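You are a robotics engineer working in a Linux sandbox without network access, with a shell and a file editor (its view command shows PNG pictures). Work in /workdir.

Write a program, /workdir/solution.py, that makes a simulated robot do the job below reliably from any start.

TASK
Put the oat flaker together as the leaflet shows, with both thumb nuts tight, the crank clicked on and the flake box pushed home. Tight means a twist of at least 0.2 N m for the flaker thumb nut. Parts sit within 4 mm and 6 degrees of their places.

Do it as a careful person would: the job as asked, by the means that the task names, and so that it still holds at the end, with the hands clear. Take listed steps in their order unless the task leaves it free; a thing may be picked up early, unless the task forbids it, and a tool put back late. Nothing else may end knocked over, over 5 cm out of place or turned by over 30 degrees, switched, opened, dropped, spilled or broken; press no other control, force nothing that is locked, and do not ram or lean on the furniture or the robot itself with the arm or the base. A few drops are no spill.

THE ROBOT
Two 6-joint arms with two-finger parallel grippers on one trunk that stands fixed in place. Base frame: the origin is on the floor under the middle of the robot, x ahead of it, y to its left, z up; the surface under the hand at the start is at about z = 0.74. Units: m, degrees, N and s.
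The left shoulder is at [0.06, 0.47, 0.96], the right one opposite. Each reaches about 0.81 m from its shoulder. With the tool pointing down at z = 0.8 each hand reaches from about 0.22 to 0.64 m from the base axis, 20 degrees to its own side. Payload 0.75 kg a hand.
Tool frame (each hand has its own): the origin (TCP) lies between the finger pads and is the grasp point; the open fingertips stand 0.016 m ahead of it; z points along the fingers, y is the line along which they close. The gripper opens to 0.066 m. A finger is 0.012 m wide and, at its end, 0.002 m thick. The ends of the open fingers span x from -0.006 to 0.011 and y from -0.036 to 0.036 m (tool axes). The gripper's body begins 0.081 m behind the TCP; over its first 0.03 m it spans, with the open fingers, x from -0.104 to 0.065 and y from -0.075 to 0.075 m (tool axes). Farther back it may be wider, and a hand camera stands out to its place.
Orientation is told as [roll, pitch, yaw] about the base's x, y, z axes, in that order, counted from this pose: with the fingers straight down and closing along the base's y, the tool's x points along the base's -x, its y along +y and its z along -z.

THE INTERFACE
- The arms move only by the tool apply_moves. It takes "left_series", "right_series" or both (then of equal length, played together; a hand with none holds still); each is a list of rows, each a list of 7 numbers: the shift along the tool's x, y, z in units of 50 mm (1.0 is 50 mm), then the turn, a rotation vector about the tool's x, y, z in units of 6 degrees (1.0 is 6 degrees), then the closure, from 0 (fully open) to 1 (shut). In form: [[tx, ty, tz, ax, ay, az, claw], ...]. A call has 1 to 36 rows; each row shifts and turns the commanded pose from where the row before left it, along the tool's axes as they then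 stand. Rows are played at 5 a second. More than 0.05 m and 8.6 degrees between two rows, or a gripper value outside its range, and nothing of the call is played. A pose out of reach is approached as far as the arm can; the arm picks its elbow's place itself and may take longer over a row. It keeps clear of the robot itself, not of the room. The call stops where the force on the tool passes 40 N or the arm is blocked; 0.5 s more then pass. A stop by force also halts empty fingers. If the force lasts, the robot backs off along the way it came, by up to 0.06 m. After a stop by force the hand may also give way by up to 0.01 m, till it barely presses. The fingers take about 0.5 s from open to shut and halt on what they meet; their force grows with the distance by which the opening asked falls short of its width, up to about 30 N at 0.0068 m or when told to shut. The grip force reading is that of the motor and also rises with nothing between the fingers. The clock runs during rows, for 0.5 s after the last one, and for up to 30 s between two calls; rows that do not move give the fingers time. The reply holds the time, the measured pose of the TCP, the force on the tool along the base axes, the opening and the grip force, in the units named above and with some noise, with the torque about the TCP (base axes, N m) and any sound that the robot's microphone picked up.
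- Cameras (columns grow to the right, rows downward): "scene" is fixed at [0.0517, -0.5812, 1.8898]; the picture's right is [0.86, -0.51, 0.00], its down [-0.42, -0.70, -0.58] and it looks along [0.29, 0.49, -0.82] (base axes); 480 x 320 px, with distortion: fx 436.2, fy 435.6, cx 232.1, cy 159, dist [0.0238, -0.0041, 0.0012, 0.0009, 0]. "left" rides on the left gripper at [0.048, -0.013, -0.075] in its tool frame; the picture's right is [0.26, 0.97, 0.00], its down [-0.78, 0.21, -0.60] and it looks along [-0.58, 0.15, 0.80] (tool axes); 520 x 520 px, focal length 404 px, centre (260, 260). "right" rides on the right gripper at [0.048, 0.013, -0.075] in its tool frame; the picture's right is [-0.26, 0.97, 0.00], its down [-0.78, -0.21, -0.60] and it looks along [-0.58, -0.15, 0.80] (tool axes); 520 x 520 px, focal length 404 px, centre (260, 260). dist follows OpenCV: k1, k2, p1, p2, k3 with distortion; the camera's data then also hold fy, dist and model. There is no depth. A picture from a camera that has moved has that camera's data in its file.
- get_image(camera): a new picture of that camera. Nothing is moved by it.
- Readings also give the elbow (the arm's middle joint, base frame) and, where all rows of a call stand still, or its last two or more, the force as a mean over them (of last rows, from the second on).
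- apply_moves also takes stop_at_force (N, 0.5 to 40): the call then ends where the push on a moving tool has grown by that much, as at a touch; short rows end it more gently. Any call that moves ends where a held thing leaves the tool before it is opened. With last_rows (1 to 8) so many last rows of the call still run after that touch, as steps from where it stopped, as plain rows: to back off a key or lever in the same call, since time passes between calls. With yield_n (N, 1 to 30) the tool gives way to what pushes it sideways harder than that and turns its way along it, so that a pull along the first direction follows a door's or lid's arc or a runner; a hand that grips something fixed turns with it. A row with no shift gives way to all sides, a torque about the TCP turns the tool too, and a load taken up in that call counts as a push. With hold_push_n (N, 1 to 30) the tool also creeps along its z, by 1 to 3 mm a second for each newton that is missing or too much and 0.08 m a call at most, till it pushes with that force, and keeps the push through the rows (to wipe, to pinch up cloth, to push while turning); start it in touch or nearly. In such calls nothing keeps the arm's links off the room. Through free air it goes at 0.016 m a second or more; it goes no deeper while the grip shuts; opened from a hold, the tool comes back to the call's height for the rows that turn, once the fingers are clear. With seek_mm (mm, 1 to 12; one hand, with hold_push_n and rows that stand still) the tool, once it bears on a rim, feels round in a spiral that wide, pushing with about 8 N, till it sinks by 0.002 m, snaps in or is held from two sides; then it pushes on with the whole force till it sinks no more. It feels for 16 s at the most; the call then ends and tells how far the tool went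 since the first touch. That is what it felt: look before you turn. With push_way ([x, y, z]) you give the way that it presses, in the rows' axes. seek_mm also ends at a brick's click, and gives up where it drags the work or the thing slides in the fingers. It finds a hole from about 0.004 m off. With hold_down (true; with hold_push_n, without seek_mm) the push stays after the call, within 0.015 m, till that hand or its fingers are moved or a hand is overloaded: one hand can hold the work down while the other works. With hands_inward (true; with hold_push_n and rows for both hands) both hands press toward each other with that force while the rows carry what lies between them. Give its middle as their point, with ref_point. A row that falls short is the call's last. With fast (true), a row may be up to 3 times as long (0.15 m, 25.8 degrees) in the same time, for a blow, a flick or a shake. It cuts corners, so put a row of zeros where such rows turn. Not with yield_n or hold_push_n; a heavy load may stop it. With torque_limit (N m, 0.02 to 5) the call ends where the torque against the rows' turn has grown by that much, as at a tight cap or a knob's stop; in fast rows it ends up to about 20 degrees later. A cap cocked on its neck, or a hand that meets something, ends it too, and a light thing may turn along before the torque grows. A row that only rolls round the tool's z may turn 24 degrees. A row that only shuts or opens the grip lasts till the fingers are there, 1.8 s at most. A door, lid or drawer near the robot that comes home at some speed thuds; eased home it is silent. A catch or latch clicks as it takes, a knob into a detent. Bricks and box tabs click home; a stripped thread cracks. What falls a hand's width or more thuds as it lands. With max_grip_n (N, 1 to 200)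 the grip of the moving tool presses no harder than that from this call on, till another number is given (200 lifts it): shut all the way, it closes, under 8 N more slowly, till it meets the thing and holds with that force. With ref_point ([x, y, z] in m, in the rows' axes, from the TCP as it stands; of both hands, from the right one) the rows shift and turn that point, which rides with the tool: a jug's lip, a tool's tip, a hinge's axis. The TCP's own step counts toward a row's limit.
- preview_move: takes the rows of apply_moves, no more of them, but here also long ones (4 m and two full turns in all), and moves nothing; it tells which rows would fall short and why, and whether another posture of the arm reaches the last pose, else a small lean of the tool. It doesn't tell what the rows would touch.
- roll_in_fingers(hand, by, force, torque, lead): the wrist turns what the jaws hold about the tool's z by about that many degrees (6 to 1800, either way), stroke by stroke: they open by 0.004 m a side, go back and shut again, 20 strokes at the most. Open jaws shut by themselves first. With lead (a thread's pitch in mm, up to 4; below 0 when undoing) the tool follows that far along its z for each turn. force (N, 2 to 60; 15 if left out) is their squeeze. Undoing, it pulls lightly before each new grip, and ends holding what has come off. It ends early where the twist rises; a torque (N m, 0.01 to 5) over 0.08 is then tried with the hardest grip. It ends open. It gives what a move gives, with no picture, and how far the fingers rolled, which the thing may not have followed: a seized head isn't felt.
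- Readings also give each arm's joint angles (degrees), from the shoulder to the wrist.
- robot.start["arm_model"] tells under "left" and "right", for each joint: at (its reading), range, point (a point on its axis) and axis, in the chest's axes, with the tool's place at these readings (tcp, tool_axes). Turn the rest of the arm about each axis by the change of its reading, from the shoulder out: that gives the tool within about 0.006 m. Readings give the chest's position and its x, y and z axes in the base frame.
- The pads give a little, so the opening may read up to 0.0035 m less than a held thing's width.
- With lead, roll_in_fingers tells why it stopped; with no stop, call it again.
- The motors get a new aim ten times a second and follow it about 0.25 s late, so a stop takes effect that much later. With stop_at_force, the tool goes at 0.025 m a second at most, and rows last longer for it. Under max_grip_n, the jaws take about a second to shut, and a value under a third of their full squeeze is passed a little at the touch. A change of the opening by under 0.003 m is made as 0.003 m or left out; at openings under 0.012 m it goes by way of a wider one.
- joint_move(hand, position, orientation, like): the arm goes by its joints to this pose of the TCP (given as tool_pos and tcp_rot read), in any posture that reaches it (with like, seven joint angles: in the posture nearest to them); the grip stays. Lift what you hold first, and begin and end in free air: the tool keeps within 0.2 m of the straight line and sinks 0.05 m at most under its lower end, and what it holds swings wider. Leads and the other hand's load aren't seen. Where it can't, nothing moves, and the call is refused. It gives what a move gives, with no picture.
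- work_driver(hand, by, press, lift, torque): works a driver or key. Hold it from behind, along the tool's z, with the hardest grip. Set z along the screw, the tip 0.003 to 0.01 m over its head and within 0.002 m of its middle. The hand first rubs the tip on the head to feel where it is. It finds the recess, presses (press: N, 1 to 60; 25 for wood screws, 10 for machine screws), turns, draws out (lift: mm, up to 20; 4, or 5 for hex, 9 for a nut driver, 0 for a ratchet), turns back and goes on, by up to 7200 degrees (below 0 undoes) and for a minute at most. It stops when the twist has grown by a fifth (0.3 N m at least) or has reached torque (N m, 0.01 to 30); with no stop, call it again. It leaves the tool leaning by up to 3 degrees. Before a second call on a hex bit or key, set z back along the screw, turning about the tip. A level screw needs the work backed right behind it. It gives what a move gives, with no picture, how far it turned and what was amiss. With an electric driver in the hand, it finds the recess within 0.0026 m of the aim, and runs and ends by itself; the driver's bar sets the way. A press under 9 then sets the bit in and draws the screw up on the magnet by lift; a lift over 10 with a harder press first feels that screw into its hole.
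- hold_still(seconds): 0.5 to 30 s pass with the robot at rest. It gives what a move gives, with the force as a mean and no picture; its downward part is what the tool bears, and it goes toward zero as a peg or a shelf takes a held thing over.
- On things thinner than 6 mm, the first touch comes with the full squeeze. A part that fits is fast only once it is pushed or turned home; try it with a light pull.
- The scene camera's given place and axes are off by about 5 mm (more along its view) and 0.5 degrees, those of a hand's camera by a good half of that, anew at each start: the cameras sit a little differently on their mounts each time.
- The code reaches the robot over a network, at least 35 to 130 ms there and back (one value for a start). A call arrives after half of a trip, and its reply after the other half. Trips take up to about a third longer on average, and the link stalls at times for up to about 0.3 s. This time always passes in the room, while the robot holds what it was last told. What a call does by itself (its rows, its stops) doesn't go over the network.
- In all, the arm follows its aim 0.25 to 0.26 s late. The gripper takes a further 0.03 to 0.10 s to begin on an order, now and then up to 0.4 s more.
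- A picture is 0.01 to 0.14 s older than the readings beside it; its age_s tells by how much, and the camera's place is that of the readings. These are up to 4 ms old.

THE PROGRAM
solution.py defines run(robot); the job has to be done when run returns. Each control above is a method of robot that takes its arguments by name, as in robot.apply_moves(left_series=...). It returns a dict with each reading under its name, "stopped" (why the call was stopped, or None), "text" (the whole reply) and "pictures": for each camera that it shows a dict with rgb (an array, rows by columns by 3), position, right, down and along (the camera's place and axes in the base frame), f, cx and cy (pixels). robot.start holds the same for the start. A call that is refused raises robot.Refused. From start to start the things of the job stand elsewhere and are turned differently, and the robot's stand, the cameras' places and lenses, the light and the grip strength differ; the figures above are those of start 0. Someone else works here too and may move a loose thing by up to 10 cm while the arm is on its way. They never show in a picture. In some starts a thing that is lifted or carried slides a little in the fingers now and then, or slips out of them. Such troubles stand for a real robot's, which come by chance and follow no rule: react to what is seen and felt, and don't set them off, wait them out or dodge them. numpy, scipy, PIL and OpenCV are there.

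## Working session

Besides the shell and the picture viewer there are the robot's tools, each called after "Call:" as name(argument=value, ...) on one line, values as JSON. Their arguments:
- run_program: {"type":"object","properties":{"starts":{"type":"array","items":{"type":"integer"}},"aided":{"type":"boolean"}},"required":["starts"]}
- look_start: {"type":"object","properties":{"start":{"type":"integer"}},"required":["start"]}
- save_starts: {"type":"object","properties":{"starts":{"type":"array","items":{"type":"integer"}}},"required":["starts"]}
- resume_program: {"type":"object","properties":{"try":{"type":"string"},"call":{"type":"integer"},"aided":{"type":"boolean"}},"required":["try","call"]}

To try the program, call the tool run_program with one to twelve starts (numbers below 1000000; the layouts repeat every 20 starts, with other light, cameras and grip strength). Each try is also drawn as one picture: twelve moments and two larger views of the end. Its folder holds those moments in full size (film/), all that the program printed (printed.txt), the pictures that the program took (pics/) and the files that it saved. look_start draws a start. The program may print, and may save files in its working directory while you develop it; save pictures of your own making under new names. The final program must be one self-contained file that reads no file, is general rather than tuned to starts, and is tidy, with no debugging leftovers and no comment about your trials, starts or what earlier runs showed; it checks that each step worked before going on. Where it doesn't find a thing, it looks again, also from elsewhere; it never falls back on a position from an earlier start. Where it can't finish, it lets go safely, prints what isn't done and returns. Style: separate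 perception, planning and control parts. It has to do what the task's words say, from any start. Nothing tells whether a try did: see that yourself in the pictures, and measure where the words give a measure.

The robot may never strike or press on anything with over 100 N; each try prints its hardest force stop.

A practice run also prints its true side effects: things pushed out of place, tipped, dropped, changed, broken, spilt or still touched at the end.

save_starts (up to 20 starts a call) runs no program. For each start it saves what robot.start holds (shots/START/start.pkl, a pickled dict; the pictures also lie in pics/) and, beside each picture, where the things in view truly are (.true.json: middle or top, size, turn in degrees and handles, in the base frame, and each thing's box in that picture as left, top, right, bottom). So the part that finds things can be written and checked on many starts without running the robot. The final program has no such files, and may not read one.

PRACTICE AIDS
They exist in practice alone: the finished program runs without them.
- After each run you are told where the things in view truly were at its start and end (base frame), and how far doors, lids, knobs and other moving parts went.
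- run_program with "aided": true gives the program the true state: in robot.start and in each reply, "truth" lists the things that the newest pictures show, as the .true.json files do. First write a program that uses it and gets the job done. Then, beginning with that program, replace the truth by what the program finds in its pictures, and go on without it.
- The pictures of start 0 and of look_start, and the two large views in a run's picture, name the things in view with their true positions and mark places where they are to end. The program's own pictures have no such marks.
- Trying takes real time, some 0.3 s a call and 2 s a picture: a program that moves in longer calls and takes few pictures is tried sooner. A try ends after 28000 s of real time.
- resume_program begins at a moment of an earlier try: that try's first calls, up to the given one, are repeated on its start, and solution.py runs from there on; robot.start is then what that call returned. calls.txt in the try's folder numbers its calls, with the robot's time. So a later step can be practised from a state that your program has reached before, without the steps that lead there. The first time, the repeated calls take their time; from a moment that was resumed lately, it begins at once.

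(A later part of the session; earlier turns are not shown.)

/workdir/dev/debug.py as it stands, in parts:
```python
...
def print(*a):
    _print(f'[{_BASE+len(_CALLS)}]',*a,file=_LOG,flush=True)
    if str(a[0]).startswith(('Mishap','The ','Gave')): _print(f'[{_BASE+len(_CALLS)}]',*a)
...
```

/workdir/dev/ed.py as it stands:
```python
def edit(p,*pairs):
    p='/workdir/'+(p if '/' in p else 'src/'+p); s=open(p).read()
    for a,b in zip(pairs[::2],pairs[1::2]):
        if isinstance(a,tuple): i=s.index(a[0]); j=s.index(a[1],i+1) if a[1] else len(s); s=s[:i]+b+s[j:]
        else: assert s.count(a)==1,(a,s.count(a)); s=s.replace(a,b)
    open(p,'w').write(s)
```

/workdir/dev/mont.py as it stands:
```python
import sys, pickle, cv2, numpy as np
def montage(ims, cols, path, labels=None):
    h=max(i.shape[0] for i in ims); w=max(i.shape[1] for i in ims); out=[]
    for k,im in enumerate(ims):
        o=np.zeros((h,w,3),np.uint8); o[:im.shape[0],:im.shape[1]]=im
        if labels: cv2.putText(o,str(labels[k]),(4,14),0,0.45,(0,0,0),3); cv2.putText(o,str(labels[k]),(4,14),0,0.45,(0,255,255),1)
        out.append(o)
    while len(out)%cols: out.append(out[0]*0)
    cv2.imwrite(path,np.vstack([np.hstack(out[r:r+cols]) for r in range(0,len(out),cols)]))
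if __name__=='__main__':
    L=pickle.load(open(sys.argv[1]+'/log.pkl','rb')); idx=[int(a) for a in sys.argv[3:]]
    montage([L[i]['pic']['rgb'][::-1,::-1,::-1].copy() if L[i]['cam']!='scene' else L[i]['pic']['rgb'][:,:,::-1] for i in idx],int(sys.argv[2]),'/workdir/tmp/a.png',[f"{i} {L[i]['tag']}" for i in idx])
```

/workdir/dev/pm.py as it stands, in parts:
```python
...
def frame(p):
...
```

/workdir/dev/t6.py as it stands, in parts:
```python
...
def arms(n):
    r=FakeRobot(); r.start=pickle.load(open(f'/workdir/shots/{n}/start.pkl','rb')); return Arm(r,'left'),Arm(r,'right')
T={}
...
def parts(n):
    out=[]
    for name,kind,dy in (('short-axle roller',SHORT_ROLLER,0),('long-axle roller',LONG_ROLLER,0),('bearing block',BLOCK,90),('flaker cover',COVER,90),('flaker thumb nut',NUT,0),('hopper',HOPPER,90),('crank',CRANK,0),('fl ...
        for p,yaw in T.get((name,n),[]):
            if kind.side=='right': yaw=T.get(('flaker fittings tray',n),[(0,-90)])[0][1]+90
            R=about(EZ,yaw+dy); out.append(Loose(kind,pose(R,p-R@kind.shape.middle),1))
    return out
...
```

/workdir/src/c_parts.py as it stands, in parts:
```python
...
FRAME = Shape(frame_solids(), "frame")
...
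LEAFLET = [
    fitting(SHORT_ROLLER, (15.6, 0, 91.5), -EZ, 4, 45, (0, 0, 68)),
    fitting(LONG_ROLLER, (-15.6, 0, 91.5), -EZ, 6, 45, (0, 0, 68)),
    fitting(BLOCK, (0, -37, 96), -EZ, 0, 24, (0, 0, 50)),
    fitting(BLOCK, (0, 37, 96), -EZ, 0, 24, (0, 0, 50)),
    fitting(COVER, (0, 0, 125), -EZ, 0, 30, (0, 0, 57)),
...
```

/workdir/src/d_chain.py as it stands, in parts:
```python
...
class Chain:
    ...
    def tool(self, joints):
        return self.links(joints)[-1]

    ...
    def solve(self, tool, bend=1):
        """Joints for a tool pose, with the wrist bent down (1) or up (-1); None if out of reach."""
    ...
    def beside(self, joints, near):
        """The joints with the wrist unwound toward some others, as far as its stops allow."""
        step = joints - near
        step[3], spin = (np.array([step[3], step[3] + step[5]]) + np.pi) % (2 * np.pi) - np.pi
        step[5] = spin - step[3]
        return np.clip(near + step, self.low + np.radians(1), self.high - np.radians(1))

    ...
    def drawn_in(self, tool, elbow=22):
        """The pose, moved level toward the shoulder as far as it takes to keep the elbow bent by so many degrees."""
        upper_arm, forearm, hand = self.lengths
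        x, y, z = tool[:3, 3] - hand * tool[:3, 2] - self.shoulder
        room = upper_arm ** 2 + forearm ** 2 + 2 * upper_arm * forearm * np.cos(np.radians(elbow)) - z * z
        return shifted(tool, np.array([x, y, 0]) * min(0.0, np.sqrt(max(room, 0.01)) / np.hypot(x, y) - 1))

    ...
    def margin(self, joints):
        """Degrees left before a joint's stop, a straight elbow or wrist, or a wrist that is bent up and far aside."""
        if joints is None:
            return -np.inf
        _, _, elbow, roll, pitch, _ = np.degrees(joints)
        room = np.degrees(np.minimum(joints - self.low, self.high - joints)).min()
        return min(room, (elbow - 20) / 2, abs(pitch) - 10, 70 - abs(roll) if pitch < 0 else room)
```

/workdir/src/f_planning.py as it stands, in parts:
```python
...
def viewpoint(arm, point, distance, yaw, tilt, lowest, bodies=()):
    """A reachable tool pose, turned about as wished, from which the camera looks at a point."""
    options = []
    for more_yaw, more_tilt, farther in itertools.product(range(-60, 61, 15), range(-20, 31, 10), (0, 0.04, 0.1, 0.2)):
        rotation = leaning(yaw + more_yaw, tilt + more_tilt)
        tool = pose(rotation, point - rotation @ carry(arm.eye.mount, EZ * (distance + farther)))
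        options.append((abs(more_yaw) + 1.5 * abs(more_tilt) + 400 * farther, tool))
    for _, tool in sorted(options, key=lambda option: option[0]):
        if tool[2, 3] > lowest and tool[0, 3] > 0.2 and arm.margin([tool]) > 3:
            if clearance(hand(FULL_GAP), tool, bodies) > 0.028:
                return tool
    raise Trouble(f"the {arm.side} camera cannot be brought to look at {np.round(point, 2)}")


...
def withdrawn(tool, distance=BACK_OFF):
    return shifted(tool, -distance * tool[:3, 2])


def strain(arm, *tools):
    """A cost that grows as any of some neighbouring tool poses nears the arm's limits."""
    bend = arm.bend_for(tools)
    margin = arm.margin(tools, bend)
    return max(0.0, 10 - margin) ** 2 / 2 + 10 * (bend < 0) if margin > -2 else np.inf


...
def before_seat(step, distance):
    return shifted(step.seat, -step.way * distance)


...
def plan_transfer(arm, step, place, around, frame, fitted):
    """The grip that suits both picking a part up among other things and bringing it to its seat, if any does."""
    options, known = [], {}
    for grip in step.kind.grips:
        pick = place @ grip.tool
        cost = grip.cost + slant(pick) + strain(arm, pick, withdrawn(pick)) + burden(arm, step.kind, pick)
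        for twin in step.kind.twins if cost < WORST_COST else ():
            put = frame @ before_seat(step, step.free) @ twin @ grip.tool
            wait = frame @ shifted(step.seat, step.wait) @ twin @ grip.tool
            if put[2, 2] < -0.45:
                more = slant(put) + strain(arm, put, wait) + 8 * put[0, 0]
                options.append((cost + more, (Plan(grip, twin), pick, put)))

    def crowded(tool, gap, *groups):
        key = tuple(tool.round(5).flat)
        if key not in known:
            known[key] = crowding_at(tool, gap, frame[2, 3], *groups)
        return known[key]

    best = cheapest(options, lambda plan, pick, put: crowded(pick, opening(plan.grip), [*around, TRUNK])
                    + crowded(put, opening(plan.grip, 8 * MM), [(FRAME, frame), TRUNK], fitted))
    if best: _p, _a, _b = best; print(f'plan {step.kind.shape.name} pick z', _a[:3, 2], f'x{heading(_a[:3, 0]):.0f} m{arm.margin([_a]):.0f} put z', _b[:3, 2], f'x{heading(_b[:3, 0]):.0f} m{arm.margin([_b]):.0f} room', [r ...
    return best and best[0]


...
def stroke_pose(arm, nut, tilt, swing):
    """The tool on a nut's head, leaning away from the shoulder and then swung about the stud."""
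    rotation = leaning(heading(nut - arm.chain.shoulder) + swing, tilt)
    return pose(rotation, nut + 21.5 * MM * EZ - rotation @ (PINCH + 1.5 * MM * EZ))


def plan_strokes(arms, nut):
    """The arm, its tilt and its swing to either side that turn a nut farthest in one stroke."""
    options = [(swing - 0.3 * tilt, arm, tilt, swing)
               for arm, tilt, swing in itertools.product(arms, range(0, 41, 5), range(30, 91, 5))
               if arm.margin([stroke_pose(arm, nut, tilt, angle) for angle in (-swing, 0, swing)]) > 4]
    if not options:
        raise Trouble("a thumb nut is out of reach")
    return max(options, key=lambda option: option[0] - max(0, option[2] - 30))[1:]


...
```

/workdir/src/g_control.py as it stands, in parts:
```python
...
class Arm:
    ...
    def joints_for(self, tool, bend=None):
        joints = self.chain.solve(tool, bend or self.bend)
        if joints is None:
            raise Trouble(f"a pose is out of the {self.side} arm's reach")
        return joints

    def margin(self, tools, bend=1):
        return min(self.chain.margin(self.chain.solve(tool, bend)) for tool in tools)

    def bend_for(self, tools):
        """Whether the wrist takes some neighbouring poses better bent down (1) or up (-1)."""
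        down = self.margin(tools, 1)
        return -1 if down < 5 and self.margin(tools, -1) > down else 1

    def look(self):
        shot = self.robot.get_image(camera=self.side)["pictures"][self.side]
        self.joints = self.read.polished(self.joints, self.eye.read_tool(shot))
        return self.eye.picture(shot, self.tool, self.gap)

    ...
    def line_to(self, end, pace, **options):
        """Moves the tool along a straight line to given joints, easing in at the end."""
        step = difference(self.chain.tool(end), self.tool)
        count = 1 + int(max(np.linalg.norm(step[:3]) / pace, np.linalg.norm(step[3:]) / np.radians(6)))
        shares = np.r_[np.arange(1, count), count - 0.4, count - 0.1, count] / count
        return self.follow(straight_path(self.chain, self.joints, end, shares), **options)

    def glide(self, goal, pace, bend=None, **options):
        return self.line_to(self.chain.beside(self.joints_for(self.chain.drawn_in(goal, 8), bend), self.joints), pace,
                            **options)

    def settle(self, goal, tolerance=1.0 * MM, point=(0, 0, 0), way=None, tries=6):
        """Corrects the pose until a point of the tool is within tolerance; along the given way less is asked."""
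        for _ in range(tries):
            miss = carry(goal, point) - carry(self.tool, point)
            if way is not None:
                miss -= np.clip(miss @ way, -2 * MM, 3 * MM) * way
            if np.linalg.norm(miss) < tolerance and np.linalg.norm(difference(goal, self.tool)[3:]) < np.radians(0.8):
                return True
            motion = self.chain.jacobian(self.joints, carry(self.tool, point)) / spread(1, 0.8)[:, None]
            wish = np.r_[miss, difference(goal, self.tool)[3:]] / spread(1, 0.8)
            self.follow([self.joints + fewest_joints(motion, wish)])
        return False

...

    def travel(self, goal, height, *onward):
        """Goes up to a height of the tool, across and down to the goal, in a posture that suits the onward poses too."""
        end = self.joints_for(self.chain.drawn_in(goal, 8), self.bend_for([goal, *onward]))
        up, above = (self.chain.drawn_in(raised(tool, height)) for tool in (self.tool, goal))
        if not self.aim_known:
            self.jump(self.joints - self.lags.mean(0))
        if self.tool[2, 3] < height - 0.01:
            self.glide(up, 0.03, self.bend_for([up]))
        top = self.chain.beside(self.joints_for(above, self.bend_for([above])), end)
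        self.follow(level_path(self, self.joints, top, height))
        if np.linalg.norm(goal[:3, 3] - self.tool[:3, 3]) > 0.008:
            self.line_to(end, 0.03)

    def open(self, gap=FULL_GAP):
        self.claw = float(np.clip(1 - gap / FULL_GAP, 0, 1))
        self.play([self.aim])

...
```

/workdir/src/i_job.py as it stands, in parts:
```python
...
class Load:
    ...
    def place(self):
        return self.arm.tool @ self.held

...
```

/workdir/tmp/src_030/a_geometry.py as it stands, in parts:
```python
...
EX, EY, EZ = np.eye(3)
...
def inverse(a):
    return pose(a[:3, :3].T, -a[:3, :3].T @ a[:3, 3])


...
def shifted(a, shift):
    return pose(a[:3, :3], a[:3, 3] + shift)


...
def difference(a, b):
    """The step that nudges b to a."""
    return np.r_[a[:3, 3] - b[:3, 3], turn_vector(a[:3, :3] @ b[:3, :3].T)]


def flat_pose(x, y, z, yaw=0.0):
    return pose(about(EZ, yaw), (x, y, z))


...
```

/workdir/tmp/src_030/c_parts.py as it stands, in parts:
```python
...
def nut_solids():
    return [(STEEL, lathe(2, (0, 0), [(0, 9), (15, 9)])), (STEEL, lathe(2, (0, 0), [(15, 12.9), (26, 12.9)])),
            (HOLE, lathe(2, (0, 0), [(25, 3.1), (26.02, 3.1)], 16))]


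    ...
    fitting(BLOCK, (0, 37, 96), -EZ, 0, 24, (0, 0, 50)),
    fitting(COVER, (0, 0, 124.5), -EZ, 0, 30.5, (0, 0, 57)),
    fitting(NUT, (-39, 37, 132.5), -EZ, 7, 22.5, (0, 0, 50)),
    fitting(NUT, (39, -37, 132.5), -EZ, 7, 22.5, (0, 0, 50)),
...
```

```bash
cd /workdir && sed -i 's/\[(15, 12.9), (26, 12.9)\]/[(15, 13.2), (26, 13.2)]/; s/132\.5), -EZ/133), -EZ/; s/124\.5), -EZ, 0, 30.5/125), -EZ, 0, 30/; s/7, 22\.5, (0, 0, 50)/7, 22, (0, 0, 50)/' src/c_parts.py && grep -n "13.2\|133\|125" src/c_parts.py | cut -c1-90 && cd dev && cat > t14.py <<'E'
from t6 import *
import lib
lib.print=lambda *a: None
def patch(arm):
    arm.aim_known=True; arm.lags[:]=0; arm.aim=arm.joints.copy(); arm.trace=[]
    def play(aims,**o):
        arm.trace+=list(aims); arm.aim=arm.joints=aims[-1]; return True
    arm.play=play; arm.force=np.zeros(3)
def report(arm,tag):
    q=np.array(arm.trace); T=np.array([arm.chain.tool(j) for j in q]); arm.trace=[]
    lean=np.degrees(np.arccos(-T[:,2,2]))
    print(f' {tag}: n{len(q)} step{np.degrees(np.abs(np.diff(q,axis=0))).max():.0f} roll{np.degrees(np.abs(q[:,3])).max():.0f} pitch{np.degrees(q[-1,4]):.0f} lean{lean.max():.0f}/{lean[-1]:.0f}',end='')
for n,idx in ((4,range(10)),(15,(0,9)),(10,(0,9))):
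    A=dict(zip(('left','right'),arms(n))); P=parts(n); frame=flat_pose(.425,.02,.74,0)
    for a in A.values(): patch(a)
    for i in idx:
        st=LEAFLET[i]; arm=A[st.kind.side]; me=[p for p in P if p.kind is st.kind][0]
        p=plan_transfer(arm,st,me.place,[(FRAME,frame)],frame,[(s.kind.shape,frame@s.seat) for s in LEAFLET[:min(i,8)]])
        pick=me.place@p.grip.tool; print(n,st.kind.shape.name,end='')
        arm.travel(withdrawn(pick,.07),1.0,pick); report(arm,'to')
        arm.glide(pick,.008); dev=max(np.linalg.norm(difference(arm.chain.tool(j),pick)[3:]) for j in arm.trace); side=max(np.linalg.norm((inverse(pick)@arm.chain.tool(j))[:2,3]) for j in arm.trace); print(f' dev{np.degrees(dev):.2f}deg {side*1000:.2f}mm',end=''); arm.trace=[]
        arm.glide(shifted(pick,.05*EZ),.01)
        arm.travel(frame@shifted(st.seat,st.wait)@p.twin@p.grip.tool,1.02,frame@before_seat(st,st.free)@p.twin@p.grip.tool); report(arm,'bring'); print()
E
python t14.py
```

```text
36:    return [(STEEL, lathe(2, (0, 0), [(0, 9), (15, 9)])), (STEEL, lathe(2, (0, 0), [(15
145:    fitting(COVER, (0, 0, 125), -EZ, 0, 30, (0, 0, 57)),
146:    fitting(NUT, (-39, 37, 133), -EZ, 7, 22, (0, 0, 50)),
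147:    fitting(NUT, (39, -37, 133), -EZ, 7, 22, (0, 0, 50)),
148:    fitting(HOPPER, (0, 0, 133), -EZ, 0, 14, (0, 0, 45)),
4 short roller to: n29 step7 roll16 pitch38 lean28/28 dev0.23deg 0.43mm bring: n35 step7 roll15 pitch56 lean28/25
4 long roller to: n23 step6 roll6 pitch62 lean25/10 dev0.15deg 0.50mm bring: n38 step5 roll48 pitch62 lean45/45
4 bearing block to: n41 step7 roll7 pitch82 lean26/25 dev0.09deg 0.20mm bring: n60 step7 roll22 pitch74 lean26/25
4 bearing block to: n31 step5 roll22 pitch50 lean25/0 dev0.10deg 0.26mm bring: n41 step5 roll0 pitch87 lean1/0
4 cover to: n30 step5 roll7 pitch35 lean15/15 dev0.19deg 0.45mm bring: n39 step5 roll12 pitch82 lean15/15
4 thumb nut to: n33 step5 roll47 pitch56 lean45/20 dev0.20deg 0.40mm bring: n41 step6 roll27 pitch72 lean21/20
4 thumb nut to: n32 step6 roll24 pitch56 lean21/20 dev0.20deg 0.40mm bring: n42 step6 roll27 pitch70 lean21/20
4 hopper to: n34 step7 roll21 pitch76 lean20/20 dev0.15deg 0.35mm bring: n43 step6 roll22 pitch85 lean21/20
4 crank to: n25 step5 roll15 pitch45 lean20/15 dev0.16deg 0.36mm bring: n34 step5 roll28 pitch50 lean25/25
4 flake box to: n28 step6 roll16 pitch-10 lean40/40 dev0.35deg 0.17mm bring: n50 step6 roll49 pitch57 lean41/40
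15 short roller to: n30 step7 roll0 pitch55 lean14/14 dev0.17deg 0.36mm bring: n35 step5 roll12 pitch65 lean22/22
15 flake box to: n18 step8 roll7 pitch-15 lean41/40 dev0.50deg 0.17mm bring: n53 step6 roll49 pitch57 lean41/40
10 short roller to: n32 step6 roll7 pitch36 lean28/28 dev0.25deg 0.37mm bring: n36 step7 roll6 pitch56 lean28/25
10 flake box to: n21 step25 roll158 pitch10 lean47/40 dev0.40deg 0.29mm bring: n54 step21 roll165 pitch57 lean48/40
```

```bash
cd /workdir && python - <<'E'
from dev.ed import edit
edit('d_chain.py','70 - abs(roll) if','100 - abs(roll) if')
edit('g_control.py',
('''    def margin(self, tools''','''    def look(self)'''),'''    def bend_for(self, tool):
        """Whether the wrist takes a pose better bent down (1) or up (-1)."""
        joints = self.chain.solve(tool)
        return -1 if joints is not None and abs(joints[3]) > np.radians(120) else 1

    def margin(self, tool, *neighbours):
        bend = self.bend_for(tool)
        return min(self.chain.margin(self.chain.solve(each, bend)) for each in (tool, *neighbours))

''',
('''    def glide(self''','''    def settle('''),'''    def glide(self, goal, pace, bends=(1, -1), **options):
        ends = [self.joints_for(self.chain.drawn_in(goal, 8), bend) for bend in bends]
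        end = min(ends, key=lambda joints: abs(joints[3] - self.joints[3]))
        return self.line_to(self.chain.beside(end, self.joints), pace, **options)

''',
('''    def travel(self''','''        up, above ='''),'''    def travel(self, goal, height, work=None):
        """Goes up to a height of the tool, across and down to the goal, in the posture for the work pose beyond it."""
        end = self.joints_for(self.chain.drawn_in(goal, 8), self.bend_for(goal if work is None else work))
''',
'self.bend_for([up]))','[self.bend_for(up)])','self.bend_for([above])','self.bend_for(above)')
edit('f_planning.py','arm.margin([tool]) > 3','arm.margin(tool) > 3',
'''    bend = arm.bend_for(tools)
    margin = arm.margin(tools, bend)
    return max(0.0, 10 - margin) ** 2 / 2 + 10 * (bend < 0) if''','''    margin = arm.margin(*tools)
    return max(0.0, 10 - margin) ** 2 / 2 + 10 * (arm.bend_for(tools[0]) < 0) if''',
'm{arm.margin([_a]):.0f}','m{arm.margin(_a):.0f}','m{arm.margin([_b]):.0f}','m{arm.margin(_b):.0f}','arm.bend_for([_a]), arm.bend_for([_b])','arm.bend_for(_a), arm.bend_for(_b)',
'arm.margin([stroke_pose(arm, nut, tilt, angle) for angle in (-swing, 0, swing)]) > 4','arm.margin(*(stroke_pose(arm, nut, tilt, angle) for angle in (0, -swing, swing))) > 4')
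E
cd dev; python t14.py | grep box; cd ..; python build.py; python -c "import ast;ast.parse(open('solution.py').read())"
```

```text
4 flake box to: n28 step6 roll16 pitch-10 lean40/40 dev0.35deg 0.17mm bring: n50 step6 roll49 pitch57 lean41/40
15 flake box to: n18 step8 roll7 pitch-15 lean41/40 dev0.50deg 0.17mm bring: n53 step6 roll49 pitch57 lean41/40
10 flake box to: n22 step7 roll13 pitch-20 lean45/45 dev0.33deg 0.25mm bring: n54 step6 roll55 pitch58 lean46/45
```

Call:
run_program(starts=[25,29,30,35,36,37,38,39,44,41])

```text
start 25: the program ran to its end; ended at 1312 s after 747 calls; force stops 0; side effects: none; picture: runs/031_start25/film.png
truly, at the start (base frame, m): short-axle roller middle [0.58, -0.199, 0.759], turned -121.0 degrees; long-axle roller middle [0.522, -0.232, 0.759], turned 174.0 degrees; bearing block middle [0.371, 0.27, 0.758], turned -90.0 degrees; bearing block middle [0.371, 0.335, 0.758], turned -90.0 degrees; flaker cover middle [0.466, 0.291, 0.755], turned -90.0 degrees; hopper middle [0.571, 0.279, 0.78], turned 0.0 degrees; flake box middle [0.479, 0.389, 0.77], turned -90.0 degrees; flaker thumb nut middle [0.447, -0.332, 0.757], turned -74.0 degrees; flaker thumb nut middle [0.394, -0.348, 0.757], turned -74.0 degrees; crank middle [0.419, -0.264, 0.755], turned -164.0 degrees; oat flaker frame middle [0.525, 0.08, 0.817], turned -90.0 degrees; flaker fittings tray middle [0.483, -0.259, 0.745], turned -74.0 degrees; flaker parts tray middle [0.471, 0.329, 0.745], turned -90.0 degrees
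truly, at the end (base frame, m): short-axle roller middle [0.447, -0.006, 0.832], turned -1.0 degrees; long-axle roller middle [0.416, -0.019, 0.832], turned -1.0 degrees; bearing block middle [0.432, 0.033, 0.851], turned -91.0 degrees; bearing block middle [0.432, -0.042, 0.851], turned 89.0 degrees; flaker cover middle [0.431, -0.005, 0.876], turned -91.0 degrees; hopper middle [0.432, -0.005, 0.909], turned 89.0 degrees; flake box middle [0.415, -0.004, 0.78], turned -91.0 degrees; flaker thumb nut middle [0.394, 0.033, 0.886], turned 28.0 degrees; flaker thumb nut middle [0.47, -0.042, 0.886], turned 15.0 degrees; crank middle [0.416, -0.099, 0.805], turned -1.0 degrees; flaker parts tray middle [0.471, 0.329, 0.745], turned -90.0 degrees; brown gift box lid flap middle [0.465, -0.539, 0.741], turned to 0.0 degrees (shut 90.0, open 0.0); brown gift box left lid wing middle [0.365, -0.632, 0.741], turned to 0.0 degrees (shut 90.0, open 0.0); flaker fittings tray middle [0.481, -0.26, 0.745], turned -73.0 degrees; brown gift box lid middle [0.465, -0.635, 0.741], turned to 0.0 degrees (shut 90.0, open 0.0); brown gift box right lid wing middle [0.565, -0.632, 0.741], turned to 0.0 degrees (shut 90.0, open 0.0)
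truly, parts that move: brown gift box lid flap turns from 90 (shut) to 0 (open) degrees: 0 at the start, 0 to 0 on the way, 0 at the end; brown gift box lid turns from 90 (shut) to 0 (open) degrees: 0 at the start, 0 to 0 on the way, 0 at the end; brown gift box left lid wing turns from 90 (shut) to 0 (open) degrees: 0 at the start, 0 to 0 on the way, 0 at the end; brown gift box right lid wing turns from 90 (shut) to 0 (open) degrees: 0 at the start, 0 to 0 on the way, 0 at the end
[741] The oat flaker is put together.
real 1630s cpu 91s pics 161

start 29: the program ran to its end; ended at 1453 s after 822 calls; force stops 0; side effects: none; picture: runs/031_start29/film.png
truly, at the start (base frame, m): short-axle roller middle [0.641, -0.31, 0.759], turned -154.0 degrees; long-axle roller middle [0.574, -0.307, 0.759], turned 141.0 degrees; bearing block middle [0.425, 0.156, 0.758], turned -90.0 degrees; bearing block middle [0.425, 0.221, 0.758], turned -90.0 degrees; flaker cover middle [0.52, 0.178, 0.755], turned -90.0 degrees; hopper middle [0.625, 0.165, 0.78], turned 0.0 degrees; flake box middle [0.533, 0.276, 0.77], turned -90.0 degrees; flaker thumb nut middle [0.457, -0.351, 0.757], turned -106.0 degrees; flaker thumb nut middle [0.404, -0.336, 0.757], turned -106.0 degrees; crank middle [0.47, -0.279, 0.755], turned 164.0 degrees; oat flaker frame middle [0.575, -0.02, 0.817], turned -90.0 degrees; flaker parts tray middle [0.525, 0.216, 0.745], turned -90.0 degrees; flaker fittings tray middle [0.527, -0.309, 0.745], turned -106.0 degrees
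truly, at the end (base frame, m): short-axle roller middle [0.452, -0.003, 0.832], turned 101.0 degrees; long-axle roller middle [0.424, -0.02, 0.832], turned 8.0 degrees; bearing block middle [0.443, -0.042, 0.851], turned -82.0 degrees; bearing block middle [0.433, 0.032, 0.851], turned -82.0 degrees; flaker cover middle [0.438, -0.005, 0.876], turned -82.0 degrees; hopper middle [0.437, -0.006, 0.909], turned 98.0 degrees; flake box middle [0.421, -0.008, 0.78], turned -82.0 degrees; flaker thumb nut middle [0.481, -0.037, 0.886], turned -67.0 degrees; flaker thumb nut middle [0.394, 0.026, 0.886], turned -123.0 degrees; crank middle [0.435, -0.1, 0.805], turned -173.0 degrees; flaker fittings tray middle [0.527, -0.309, 0.745], turned -106.0 degrees; flaker parts tray middle [0.525, 0.216, 0.745], turned -90.0 degrees; brown gift box lid flap middle [0.515, -0.639, 0.741], turned to 0.0 degrees (shut 90.0, open 0.0); brown gift box left lid wing middle [0.415, -0.732, 0.741], turned to 0.0 degrees (shut 90.0, open 0.0)
truly, parts that move: brown gift box lid flap turns from 90 (shut) to 0 (open) degrees: 0 at the start, 0 to 0 on the way, 0 at the end; brown gift box left lid wing turns from 90 (shut) to 0 (open) degrees: 0 at the start, 0 to 0 on the way, 0 at the end; brown gift box lid turns from 90 (shut) to 0 (open) degrees: 0 at the start, 0 to 0 on the way, 0 at the end; brown gift box right lid wing turns from 90 (shut) to 0 (open) degrees: 0 at the start, 0 to 0 on the way, 0 at the end
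[606] Mishap: something is in the left hand's way.
[816] The oat flaker is put together.
real 1819s cpu 97s pics 168

start 30: the program ran to its end; ended at 1479 s after 850 calls; force stops 0; side effects: none; picture: runs/031_start30/film.png
truly, at the start (base frame, m): short-axle roller middle [0.634, -0.194, 0.759], turned -151.0 degrees; long-axle roller middle [0.567, -0.194, 0.759], turned 144.0 degrees; bearing block middle [0.425, 0.367, 0.758], turned -83.0 degrees; bearing block middle [0.417, 0.431, 0.758], turned -83.0 degrees; flaker cover middle [0.517, 0.401, 0.755], turned -83.0 degrees; hopper middle [0.622, 0.402, 0.78], turned 7.0 degrees; flake box middle [0.517, 0.5, 0.77], turned -83.0 degrees; flaker thumb nut middle [0.452, -0.244, 0.757], turned -103.0 degrees; flaker thumb nut middle [0.399, -0.232, 0.757], turned -103.0 degrees; crank middle [0.462, -0.172, 0.755], turned 167.0 degrees; flaker fittings tray middle [0.52, -0.198, 0.745], turned -103.0 degrees; oat flaker frame middle [0.575, 0.13, 0.817], turned -90.0 degrees
truly, at the end (base frame, m): short-axle roller middle [0.45, 0.04, 0.832], turned 93.0 degrees; long-axle roller middle [0.418, 0.024, 0.832], turned -2.0 degrees; bearing block middle [0.435, 0.078, 0.851], turned -92.0 degrees; bearing block middle [0.433, 0.003, 0.851], turned -92.0 degrees; flaker cover middle [0.434, 0.04, 0.876], turned -92.0 degrees; hopper middle [0.433, 0.039, 0.909], turned 88.0 degrees; flake box middle [0.417, 0.04, 0.78], turned -92.0 degrees; flaker thumb nut middle [0.472, 0.002, 0.886], turned 83.0 degrees; flaker thumb nut middle [0.396, 0.079, 0.886], turned -154.0 degrees; crank middle [0.417, -0.056, 0.805], turned -2.0 degrees; brown gift box left lid wing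 middle [0.415, -0.582, 0.741], turned to 0.0 degrees (shut 90.0, open 0.0); flaker parts tray middle [0.517, 0.439, 0.745], turned -83.0 degrees; brown gift box lid flap middle [0.515, -0.489, 0.741], turned to 0.0 degrees (shut 90.0, open 0.0); brown gift box lid middle [0.515, -0.585, 0.741], turned to 0.0 degrees (shut 90.0, open 0.0); brown gift box left back ear middle [0.405, -0.686, 0.741], turned to 0.0 degrees (shut 90.0, open 0.0); flaker fittings tray middle [0.519, -0.198, 0.745], turned -103.0 degrees
truly, parts that move: brown gift box lid flap turns from 90 (shut) to 0 (open) degrees: 0 at the start, 0 to 0 on the way, 0 at the end; brown gift box left lid wing turns from 90 (shut) to 0 (open) degrees: 0 at the start, 0 to 0 on the way, 0 at the end; brown gift box lid turns from 90 (shut) to 0 (open) degrees: 0 at the start, 0 to 0 on the way, 0 at the end; brown gift box back wall turns from 90 (shut) to 0 (open) degrees: -0 at the start, -0 to -0 on the way, -0 at the end; brown gift box left back ear turns from 90 (shut) to 0 (open) degrees: 0 at the start, 0 to 0 on the way, 0 at the end; brown gift box right lid wing turns from 90 (shut) to 0 (open) degrees: 0 at the start, 0 to 0 on the way, 0 at the end
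[234] Mishap: the bearing block is no longer where it was.
[844] The oat flaker is put together.
real 1935s cpu 95s pics 168

start 35: the program ran to its end; ended at 1600 s after 724 calls; force stops 0; side effects: none; picture: runs/031_start35/film.png
truly, at the start (base frame, m): short-axle roller middle [0.551, -0.14, 0.759], turned -147.0 degrees; long-axle roller middle [0.484, -0.144, 0.759], turned 147.0 degrees; bearing block middle [0.338, 0.341, 0.758], turned -90.0 degrees; bearing block middle [0.338, 0.406, 0.758], turned -90.0 degrees; flaker cover middle [0.433, 0.363, 0.755], turned -90.0 degrees; hopper middle [0.538, 0.352, 0.78], turned 0.0 degrees; flake box middle [0.446, 0.461, 0.77], turned -90.0 degrees; flaker thumb nut middle [0.373, -0.2, 0.757], turned -100.0 degrees; flaker thumb nut middle [0.319, -0.191, 0.757], turned -100.0 degrees; crank middle [0.378, -0.127, 0.755], turned 170.0 degrees; oat flaker frame middle [0.475, 0.13, 0.817], turned -90.0 degrees; flaker fittings tray middle [0.437, -0.151, 0.745], turned -100.0 degrees; flaker parts tray middle [0.438, 0.401, 0.745], turned -90.0 degrees; flaker leaflet middle [0.731, 0.149, 0.873], turned -86.0 degrees
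truly, at the end (base frame, m): short-axle roller middle [0.451, 0.062, 0.832], turned 0.0 degrees; long-axle roller middle [0.42, 0.047, 0.832], turned 0.0 degrees; bearing block middle [0.435, 0.024, 0.851], turned 90.0 degrees; bearing block middle [0.339, 0.408, 0.756], turned -87.0 degrees; flaker cover middle [0.433, 0.367, 0.755], turned -90.0 degrees; hopper middle [0.538, 0.354, 0.78], turned 0.0 degrees; flake box middle [0.447, 0.465, 0.77], turned -90.0 degrees; flaker thumb nut middle [0.373, -0.2, 0.757], turned -100.0 degrees; flaker thumb nut middle [0.319, -0.191, 0.757], turned -100.0 degrees; crank middle [0.378, -0.127, 0.755], turned 170.0 degrees; brown gift box lid flap middle [0.415, -0.489, 0.741], turned to 0.0 degrees (shut 90.0, open 0.0); flaker parts tray middle [0.438, 0.405, 0.745], turned -90.0 degrees; brown gift box left lid wing middle [0.315, -0.582, 0.741], turned to 0.0 degrees (shut 90.0, open 0.0); brown gift box lid middle [0.415, -0.585, 0.741], turned to 0.0 degrees (shut 90.0, open 0.0); brown gift box right lid wing middle [0.516, -0.582, 0.741], turned to 0.0 degrees (shut 90.0, open 0.0); brown gift box back wall middle [0.415, -0.686, 0.741], turned to -0.0 degrees (shut 90.0, open 0.0)
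truly, parts that move: brown gift box lid flap turns from 90 (shut) to 0 (open) degrees: 0 at the start, 0 to 0 on the way, 0 at the end; brown gift box lid turns from 90 (shut) to 0 (open) degrees: 0 at the start, 0 to 0 on the way, 0 at the end; brown gift box right lid wing turns from 90 (shut) to 0 (open) degrees: 0 at the start, 0 to 0 on the way, 0 at the end; brown gift box left lid wing turns from 90 (shut) to 0 (open) degrees: 0 at the start, 0 to 0 on the way, 0 at the end; brown gift box back wall turns from 90 (shut) to 0 (open) degrees: -0 at the start, -0 to -0 on the way, -0 at the end; brown gift box left back ear turns from 90 (shut) to 0 (open) degrees: 0 at the start, 0 to 0 on the way, 0 at the end; brown gift box right back ear turns from 90 (shut) to 0 (open) degrees: 0 at the start, 0 to 0 on the way, 0 at the end; brown gift box right side turns from 90 (shut) to 0 (open) degrees: 0 at the start, 0 to 0 on the way, 0 at the end
[184] Mishap: the bearing block is no longer where it was.
[311] Mishap: the bearing block was not found.
[394] Mishap: the bearing block was not found.
[477] Mishap: the bearing block was not found.
[559] Mishap: the bearing block was not found.
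[639] Mishap: the left camera cannot be brought to look at [ 0.6  -0.8   0.76].
[721] Mishap: the bearing block was not found.
[721] Gave up, as the bearing block was not found. Not fitted: bearing block, cover, thumb nut, thumb nut, hopper, crank, flake box.
real 1718s cpu 504s pics 288

start 36: the program ran to its end; ended at 1446 s after 827 calls; force stops 0; side effects: none; picture: runs/031_start36/film.png
truly, at the start (base frame, m): short-axle roller middle [0.546, -0.345, 0.759], turned -157.0 degrees; long-axle roller middle [0.48, -0.337, 0.759], turned 138.0 degrees; bearing block middle [0.339, 0.121, 0.758], turned -85.0 degrees; bearing block middle [0.333, 0.186, 0.758], turned -85.0 degrees; flaker cover middle [0.431, 0.152, 0.755], turned -85.0 degrees; hopper middle [0.537, 0.15, 0.78], turned 5.0 degrees; flake box middle [0.435, 0.251, 0.77], turned -85.0 degrees; flaker thumb nut middle [0.361, -0.375, 0.757], turned -109.0 degrees; flaker thumb nut middle [0.309, -0.357, 0.757], turned -109.0 degrees; crank middle [0.378, -0.304, 0.755], turned 161.0 degrees; flaker parts tray middle [0.433, 0.19, 0.745], turned -85.0 degrees; oat flaker frame middle [0.475, -0.07, 0.817], turned -90.0 degrees; flaker fittings tray middle [0.433, -0.337, 0.745], turned -109.0 degrees
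truly, at the end (base frame, m): short-axle roller middle [0.445, -0.022, 0.832], turned -1.0 degrees; long-axle roller middle [0.414, -0.033, 0.832], turned -1.0 degrees; bearing block middle [0.43, -0.057, 0.851], turned -91.0 degrees; bearing block middle [0.431, 0.018, 0.851], turned 89.0 degrees; flaker cover middle [0.431, -0.021, 0.876], turned -91.0 degrees; hopper middle [0.43, -0.021, 0.909], turned 88.0 degrees; flake box middle [0.413, -0.02, 0.78], turned -91.0 degrees; flaker thumb nut middle [0.468, -0.057, 0.886], turned 171.0 degrees; flaker thumb nut middle [0.392, 0.018, 0.886], turned 125.0 degrees; crank middle [0.413, -0.113, 0.805], turned 0.0 degrees; flaker fittings tray middle [0.432, -0.337, 0.745], turned -109.0 degrees; flaker parts tray middle [0.433, 0.19, 0.745], turned -85.0 degrees; brown gift box lid flap middle [0.415, -0.689, 0.741], turned to 0.0 degrees (shut 90.0, open 0.0)
truly, parts that move: brown gift box lid flap turns from 90 (shut) to 0 (open) degrees: 0 at the start, 0 to 0 on the way, 0 at the end; brown gift box left lid wing turns from 90 (shut) to 0 (open) degrees: 0 at the start, 0 to 0 on the way, 0 at the end; brown gift box right lid wing turns from 90 (shut) to 0 (open) degrees: 0 at the start, 0 to 0 on the way, 0 at the end; brown gift box lid turns from 90 (shut) to 0 (open) degrees: 0 at the start, 0 to 0 on the way, 0 at the end
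[727] Mishap: a part slipped out of the left hand.
[821] The oat flaker is put together.
real 1828s cpu 112s pics 172

start 37: the program ran to its end; ended at 2192 s after 1242 calls; force stops 0; side effects: none; picture: runs/031_start37/film.png
truly, at the start (base frame, m): short-axle roller middle [0.633, -0.237, 0.759], turned -141.0 degrees; long-axle roller middle [0.567, -0.248, 0.759], turned 154.0 degrees; bearing block middle [0.455, 0.394, 0.758], turned -100.0 degrees; bearing block middle [0.466, 0.458, 0.758], turned -100.0 degrees; flaker cover middle [0.552, 0.399, 0.755], turned -100.0 degrees; hopper middle [0.653, 0.369, 0.78], turned -10.0 degrees; flake box middle [0.582, 0.493, 0.77], turned -100.0 degrees; flaker thumb nut middle [0.463, -0.318, 0.757], turned -93.0 degrees; flaker thumb nut middle [0.408, -0.314, 0.757], turned -93.0 degrees; crank middle [0.46, -0.244, 0.755], turned 177.0 degrees; oat flaker frame middle [0.575, 0.08, 0.817], turned -90.0 degrees; flaker parts tray middle [0.564, 0.436, 0.745], turned -100.0 degrees; flaker fittings tray middle [0.522, -0.261, 0.745], turned -93.0 degrees
truly, at the end (base frame, m): bearing block middle [0.416, 0.032, 0.851], turned -90.0 degrees; flaker cover middle [0.415, -0.005, 0.876], turned 90.0 degrees; hopper middle [0.677, 0.361, 0.776], turned 27.0 degrees; flake box middle [0.584, 0.492, 0.77], turned -100.0 degrees; flaker thumb nut middle [0.455, -0.042, 0.886], turned -74.0 degrees; crank middle [0.46, -0.244, 0.755], turned 177.0 degrees; brown gift box left lid wing middle [0.415, -0.632, 0.741], turned to 0.0 degrees (shut 90.0, open 0.0); brown gift box lid flap middle [0.515, -0.539, 0.741], turned to 0.0 degrees (shut 90.0, open 0.0); flaker parts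 tray middle [0.566, 0.434, 0.745], turned -100.0 degrees; flaker fittings tray middle [0.522, -0.261, 0.745], turned -93.0 degrees; brown gift box lid middle [0.515, -0.635, 0.741], turned to 0.0 degrees (shut 90.0, open 0.0); brown gift box left back ear middle [0.405, -0.736, 0.741], turned to 0.0 degrees (shut 90.0, open 0.0); brown gift box right lid wing middle [0.616, -0.632, 0.741], turned to 0.0 degrees (shut 90.0, open 0.0); brown gift box back wall middle [0.515, -0.736, 0.741], turned to -0.0 degrees (shut 90.0, open 0.0)
truly, parts that move: brown gift box lid flap turns from 90 (shut) to 0 (open) degrees: 0 at the start, 0 to 0 on the way, 0 at the end; brown gift box left lid wing turns from 90 (shut) to 0 (open) degrees: 0 at the start, 0 to 0 on the way, 0 at the end; brown gift box lid turns from 90 (shut) to 0 (open) degrees: 0 at the start, 0 to 0 on the way, 0 at the end; brown gift box left back ear turns from 90 (shut) to 0 (open) degrees: 0 at the start, 0 to 0 on the way, 0 at the end; brown gift box right lid wing turns from 90 (shut) to 0 (open) degrees: 0 at the start, 0 to 0 on the way, 0 at the end; brown gift box back wall turns from 90 (shut) to 0 (open) degrees: -0 at the start, -0 to -0 on the way, -0 at the end
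[721] Mishap: no way to hold the hopper was found.
[831] Mishap: no way to hold the hopper was found.
[943] Mishap: no way to hold the hopper was found.
[1056] Mishap: no way to hold the hopper was found.
[1164] Mishap: no way to hold the hopper was found.
[1233] Mishap: a part slipped out of the left hand.
[1233] Gave up, as a part slipped out of the left hand. Not fitted: hopper, crank, flake box.
real 2290s cpu 134s pics 224

start 38: the program ran to its end; ended at 1405 s after 791 calls; force stops 0; side effects: none; picture: runs/031_start38/film.png
truly, at the start (base frame, m): short-axle roller middle [0.571, -0.301, 0.759], turned -142.0 degrees; long-axle roller middle [0.505, -0.311, 0.759], turned 153.0 degrees; bearing block middle [0.411, 0.258, 0.758], turned -82.0 degrees; bearing block middle [0.402, 0.323, 0.758], turned -82.0 degrees; flaker cover middle [0.502, 0.293, 0.755], turned -82.0 degrees; hopper middle [0.608, 0.296, 0.78], turned 8.0 degrees; flake box middle [0.501, 0.392, 0.77], turned -82.0 degrees; flaker thumb nut middle [0.399, -0.377, 0.757], turned -95.0 degrees; flaker thumb nut middle [0.344, -0.373, 0.757], turned -95.0 degrees; crank middle [0.397, -0.304, 0.755], turned 175.0 degrees; oat flaker frame middle [0.525, -0.02, 0.817], turned -90.0 degrees; flaker fittings tray middle [0.458, -0.322, 0.745], turned -95.0 degrees; flaker parts tray middle [0.502, 0.331, 0.745], turned -82.0 degrees; flaker leaflet middle [0.782, -0.057, 0.873], turned -100.0 degrees
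truly, at the end (base frame, m): short-axle roller middle [0.453, -0.001, 0.832], turned 9.0 degrees; long-axle roller middle [0.424, -0.019, 0.832], turned 9.0 degrees; bearing block middle [0.431, 0.034, 0.851], turned -81.0 degrees; bearing block middle [0.444, -0.04, 0.851], turned -81.0 degrees; flaker cover middle [0.437, -0.004, 0.876], turned -81.0 degrees; hopper middle [0.437, -0.004, 0.909], turned 98.0 degrees; flake box middle [0.421, -0.006, 0.78], turned -81.0 degrees; flaker thumb nut middle [0.482, -0.033, 0.886], turned -119.0 degrees; flaker thumb nut middle [0.393, 0.027, 0.886], turned -118.0 degrees; crank middle [0.437, -0.098, 0.805], turned 12.0 degrees; flaker fittings tray middle [0.46, -0.323, 0.745], turned -95.0 degrees; flaker parts tray middle [0.502, 0.331, 0.745], turned -82.0 degrees; brown gift box lid flap middle [0.465, -0.639, 0.741], turned to 0.0 degrees (shut 90.0, open 0.0); brown gift box left lid wing middle [0.365, -0.732, 0.741], turned to 0.0 degrees (shut 90.0, open 0.0)
truly, parts that move: brown gift box lid flap turns from 90 (shut) to 0 (open) degrees: 0 at the start, 0 to 0 on the way, 0 at the end; brown gift box left lid wing turns from 90 (shut) to 0 (open) degrees: 0 at the start, 0 to 0 on the way, 0 at the end; brown gift box lid turns from 90 (shut) to 0 (open) degrees: 0 at the start, 0 to 0 on the way, 0 at the end; brown gift box right lid wing turns from 90 (shut) to 0 (open) degrees: 0 at the start, 0 to 0 on the way, 0 at the end
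[175] Mishap: the bearing block is no longer where it was.
[785] The oat flaker is put together.
real 1779s cpu 98s pics 167

start 39: the program ran to its end; ended at 1374 s after 799 calls; force stops 0; side effects: none; picture: runs/031_start39/film.png
truly, at the start (base frame, m): short-axle roller middle [0.557, -0.3, 0.759], turned -138.0 degrees; long-axle roller middle [0.491, -0.314, 0.759], turned 157.0 degrees; bearing block middle [0.347, 0.225, 0.758], turned -94.0 degrees; bearing block middle [0.352, 0.29, 0.758], turned -94.0 degrees; flaker cover middle [0.443, 0.24, 0.755], turned -94.0 degrees; hopper middle [0.547, 0.22, 0.78], turned -4.0 degrees; flake box middle [0.464, 0.337, 0.77], turned -94.0 degrees; flaker thumb nut middle [0.391, -0.388, 0.757], turned -91.0 degrees; flaker thumb nut middle [0.336, -0.387, 0.757], turned -91.0 degrees; crank middle [0.384, -0.315, 0.755], turned 179.0 degrees; oat flaker frame middle [0.525, -0.02, 0.817], turned -90.0 degrees; flaker fittings tray middle [0.446, -0.328, 0.745], turned -91.0 degrees; flaker parts tray middle [0.451, 0.277, 0.745], turned -94.0 degrees
truly, at the end (base frame, m): short-axle roller middle [0.454, 0.007, 0.832], turned 7.0 degrees; long-axle roller middle [0.425, -0.01, 0.832], turned 7.0 degrees; bearing block middle [0.434, 0.042, 0.851], turned -83.0 degrees; bearing block middle [0.444, -0.033, 0.851], turned -83.0 degrees; flaker cover middle [0.439, 0.004, 0.876], turned -83.0 degrees; hopper middle [0.439, 0.005, 0.909], turned 97.0 degrees; flake box middle [0.422, 0.002, 0.78], turned -83.0 degrees; flaker thumb nut middle [0.482, -0.027, 0.886], turned 167.0 degrees; flaker thumb nut middle [0.396, 0.037, 0.886], turned 155.0 degrees; crank middle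 [0.435, -0.09, 0.805], turned 9.0 degrees; flaker fittings tray middle [0.445, -0.328, 0.745], turned -91.0 degrees; flaker parts tray middle [0.451, 0.277, 0.745], turned -94.0 degrees; brown gift box lid flap middle [0.465, -0.639, 0.741], turned to 0.0 degrees (shut 90.0, open 0.0); brown gift box left lid wing middle [0.365, -0.732, 0.741], turned to 0.0 degrees (shut 90.0, open 0.0)
truly, parts that move: brown gift box lid flap turns from 90 (shut) to 0 (open) degrees: 0 at the start, 0 to 0 on the way, 0 at the end; brown gift box lid turns from 90 (shut) to 0 (open) degrees: 0 at the start, 0 to 0 on the way, 0 at the end; brown gift box left lid wing turns from 90 (shut) to 0 (open) degrees: 0 at the start, 0 to 0 on the way, 0 at the end; brown gift box right lid wing turns from 90 (shut) to 0 (open) degrees: 0 at the start, 0 to 0 on the way, 0 at the end
[793] The oat flaker is put together.
real 1715s cpu 92s pics 162

start 44: the program ran to its end; ended at 1352 s after 774 calls; force stops 0; side effects: none; picture: runs/031_start44/film.png
truly, at the start (base frame, m): short-axle roller middle [0.603, -0.149, 0.759], turned -136.0 degrees; long-axle roller middle [0.539, -0.166, 0.759], turned 159.0 degrees; bearing block middle [0.365, 0.285, 0.758], turned -101.0 degrees; bearing block middle [0.377, 0.349, 0.758], turned -101.0 degrees; flaker cover middle [0.462, 0.288, 0.755], turned -101.0 degrees; hopper middle [0.563, 0.256, 0.78], turned -11.0 degrees; flake box middle [0.494, 0.382, 0.77], turned -101.0 degrees; flaker thumb nut middle [0.441, -0.244, 0.757], turned -88.0 degrees; flaker thumb nut middle [0.386, -0.245, 0.757], turned -88.0 degrees; crank middle [0.431, -0.171, 0.755], turned -178.0 degrees; oat flaker frame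 middle [0.525, 0.03, 0.817], turned -90.0 degrees; flaker fittings tray middle [0.494, -0.182, 0.745], turned -88.0 degrees; flaker parts tray middle [0.475, 0.324, 0.745], turned -101.0 degrees
truly, at the end (base frame, m): short-axle roller middle [0.432, 0.002, 0.832], turned 87.0 degrees; long-axle roller middle [0.401, -0.008, 0.832], turned -3.0 degrees; bearing block middle [0.415, -0.033, 0.851], turned -94.0 degrees; bearing block middle [0.42, 0.042, 0.851], turned -93.0 degrees; flaker cover middle [0.417, 0.004, 0.876], turned -93.0 degrees; hopper middle [0.417, 0.005, 0.909], turned 87.0 degrees; flake box middle [0.401, 0.005, 0.78], turned -93.0 degrees; flaker thumb nut middle [0.454, -0.035, 0.886], turned 50.0 degrees; flaker thumb nut middle [0.381, 0.044, 0.886], turned 120.0 degrees; crank middle [0.396, -0.088, 0.805], turned 175.0 degrees; flaker parts tray middle [0.475, 0.324, 0.745], turned -101.0 degrees; brown gift box lid flap middle [0.465, -0.589, 0.741], turned to 0.0 degrees (shut 90.0, open 0.0); brown gift box left lid wing middle [0.365, -0.682, 0.741], turned to 0.0 degrees (shut 90.0, open 0.0); flaker fittings tray middle [0.493, -0.184, 0.745], turned -89.0 degrees; brown gift box lid middle [0.465, -0.685, 0.741], turned to 0.0 degrees (shut 90.0, open 0.0)
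truly, parts that move: brown gift box lid flap turns from 90 (shut) to 0 (open) degrees: 0 at the start, 0 to 0 on the way, 0 at the end; brown gift box left lid wing turns from 90 (shut) to 0 (open) degrees: 0 at the start, 0 to 0 on the way, 0 at the end; brown gift box lid turns from 90 (shut) to 0 (open) degrees: 0 at the start, 0 to 0 on the way, 0 at the end; brown gift box right lid wing turns from 90 (shut) to 0 (open) degrees: 0 at the start, 0 to 0 on the way, 0 at the end
[768] The oat flaker is put together.
real 1781s cpu 92s pics 165

start 41: the program ran to its end; ended at 1398 s after 786 calls; force stops 0; side effects: none; picture: runs/031_start41/film.png
truly, at the start (base frame, m): short-axle roller middle [0.551, -0.261, 0.759], turned -144.0 degrees; long-axle roller middle [0.485, -0.269, 0.759], turned 151.0 degrees; bearing block middle [0.363, 0.224, 0.758], turned -66.0 degrees; bearing block middle [0.337, 0.283, 0.758], turned -66.0 degrees; flaker cover middle [0.441, 0.282, 0.755], turned -66.0 degrees; hopper middle [0.542, 0.314, 0.78], turned 24.0 degrees; flake box middle [0.413, 0.377, 0.77], turned -66.0 degrees; flaker thumb nut middle [0.377, -0.332, 0.757], turned -97.0 degrees; flaker thumb nut middle [0.322, -0.325, 0.757], turned -97.0 degrees; crank middle [0.378, -0.258, 0.755], turned 173.0 degrees; oat flaker frame middle [0.475, -0.02, 0.817], turned -90.0 degrees; flaker parts tray middle [0.43, 0.319, 0.745], turned -66.0 degrees; flaker fittings tray middle [0.439, -0.278, 0.745], turned -97.0 degrees
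truly, at the end (base frame, m): short-axle roller middle [0.45, 0.002, 0.832], turned 4.0 degrees; long-axle roller middle [0.42, -0.012, 0.832], turned 4.0 degrees; bearing block middle [0.438, -0.035, 0.851], turned -86.0 degrees; bearing block middle [0.432, 0.04, 0.851], turned 94.0 degrees; flaker cover middle [0.434, 0.002, 0.876], turned -86.0 degrees; hopper middle [0.434, 0.002, 0.909], turned 93.0 degrees; flake box middle [0.417, 0.0, 0.78], turned -86.0 degrees; flaker thumb nut middle [0.393, 0.036, 0.886], turned -33.0 degrees; flaker thumb nut middle [0.476, -0.032, 0.886], turned -157.0 degrees; crank middle [0.426, -0.092, 0.805], turned 5.0 degrees; flaker parts tray middle [0.43, 0.319, 0.745], turned -66.0 degrees; flaker fittings tray middle [0.44, -0.279, 0.745], turned -97.0 degrees; brown gift box lid flap middle [0.415, -0.639, 0.741], turned to 0.0 degrees (shut 90.0, open 0.0)
truly, parts that move: brown gift box lid flap turns from 90 (shut) to 0 (open) degrees: 0 at the start, 0 to 0 on the way, 0 at the end; brown gift box right lid wing turns from 90 (shut) to 0 (open) degrees: 0 at the start, 0 to 0 on the way, 0 at the end; brown gift box lid turns from 90 (shut) to 0 (open) degrees: 0 at the start, 0 to 0 on the way, 0 at the end; brown gift box left lid wing turns from 90 (shut) to 0 (open) degrees: 0 at the start, 0 to 0 on the way, 0 at the end
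[426] Mishap: the thumb nut is no longer where it was.
[780] The oat flaker is put together.
real 1750s cpu 94s pics 164
```

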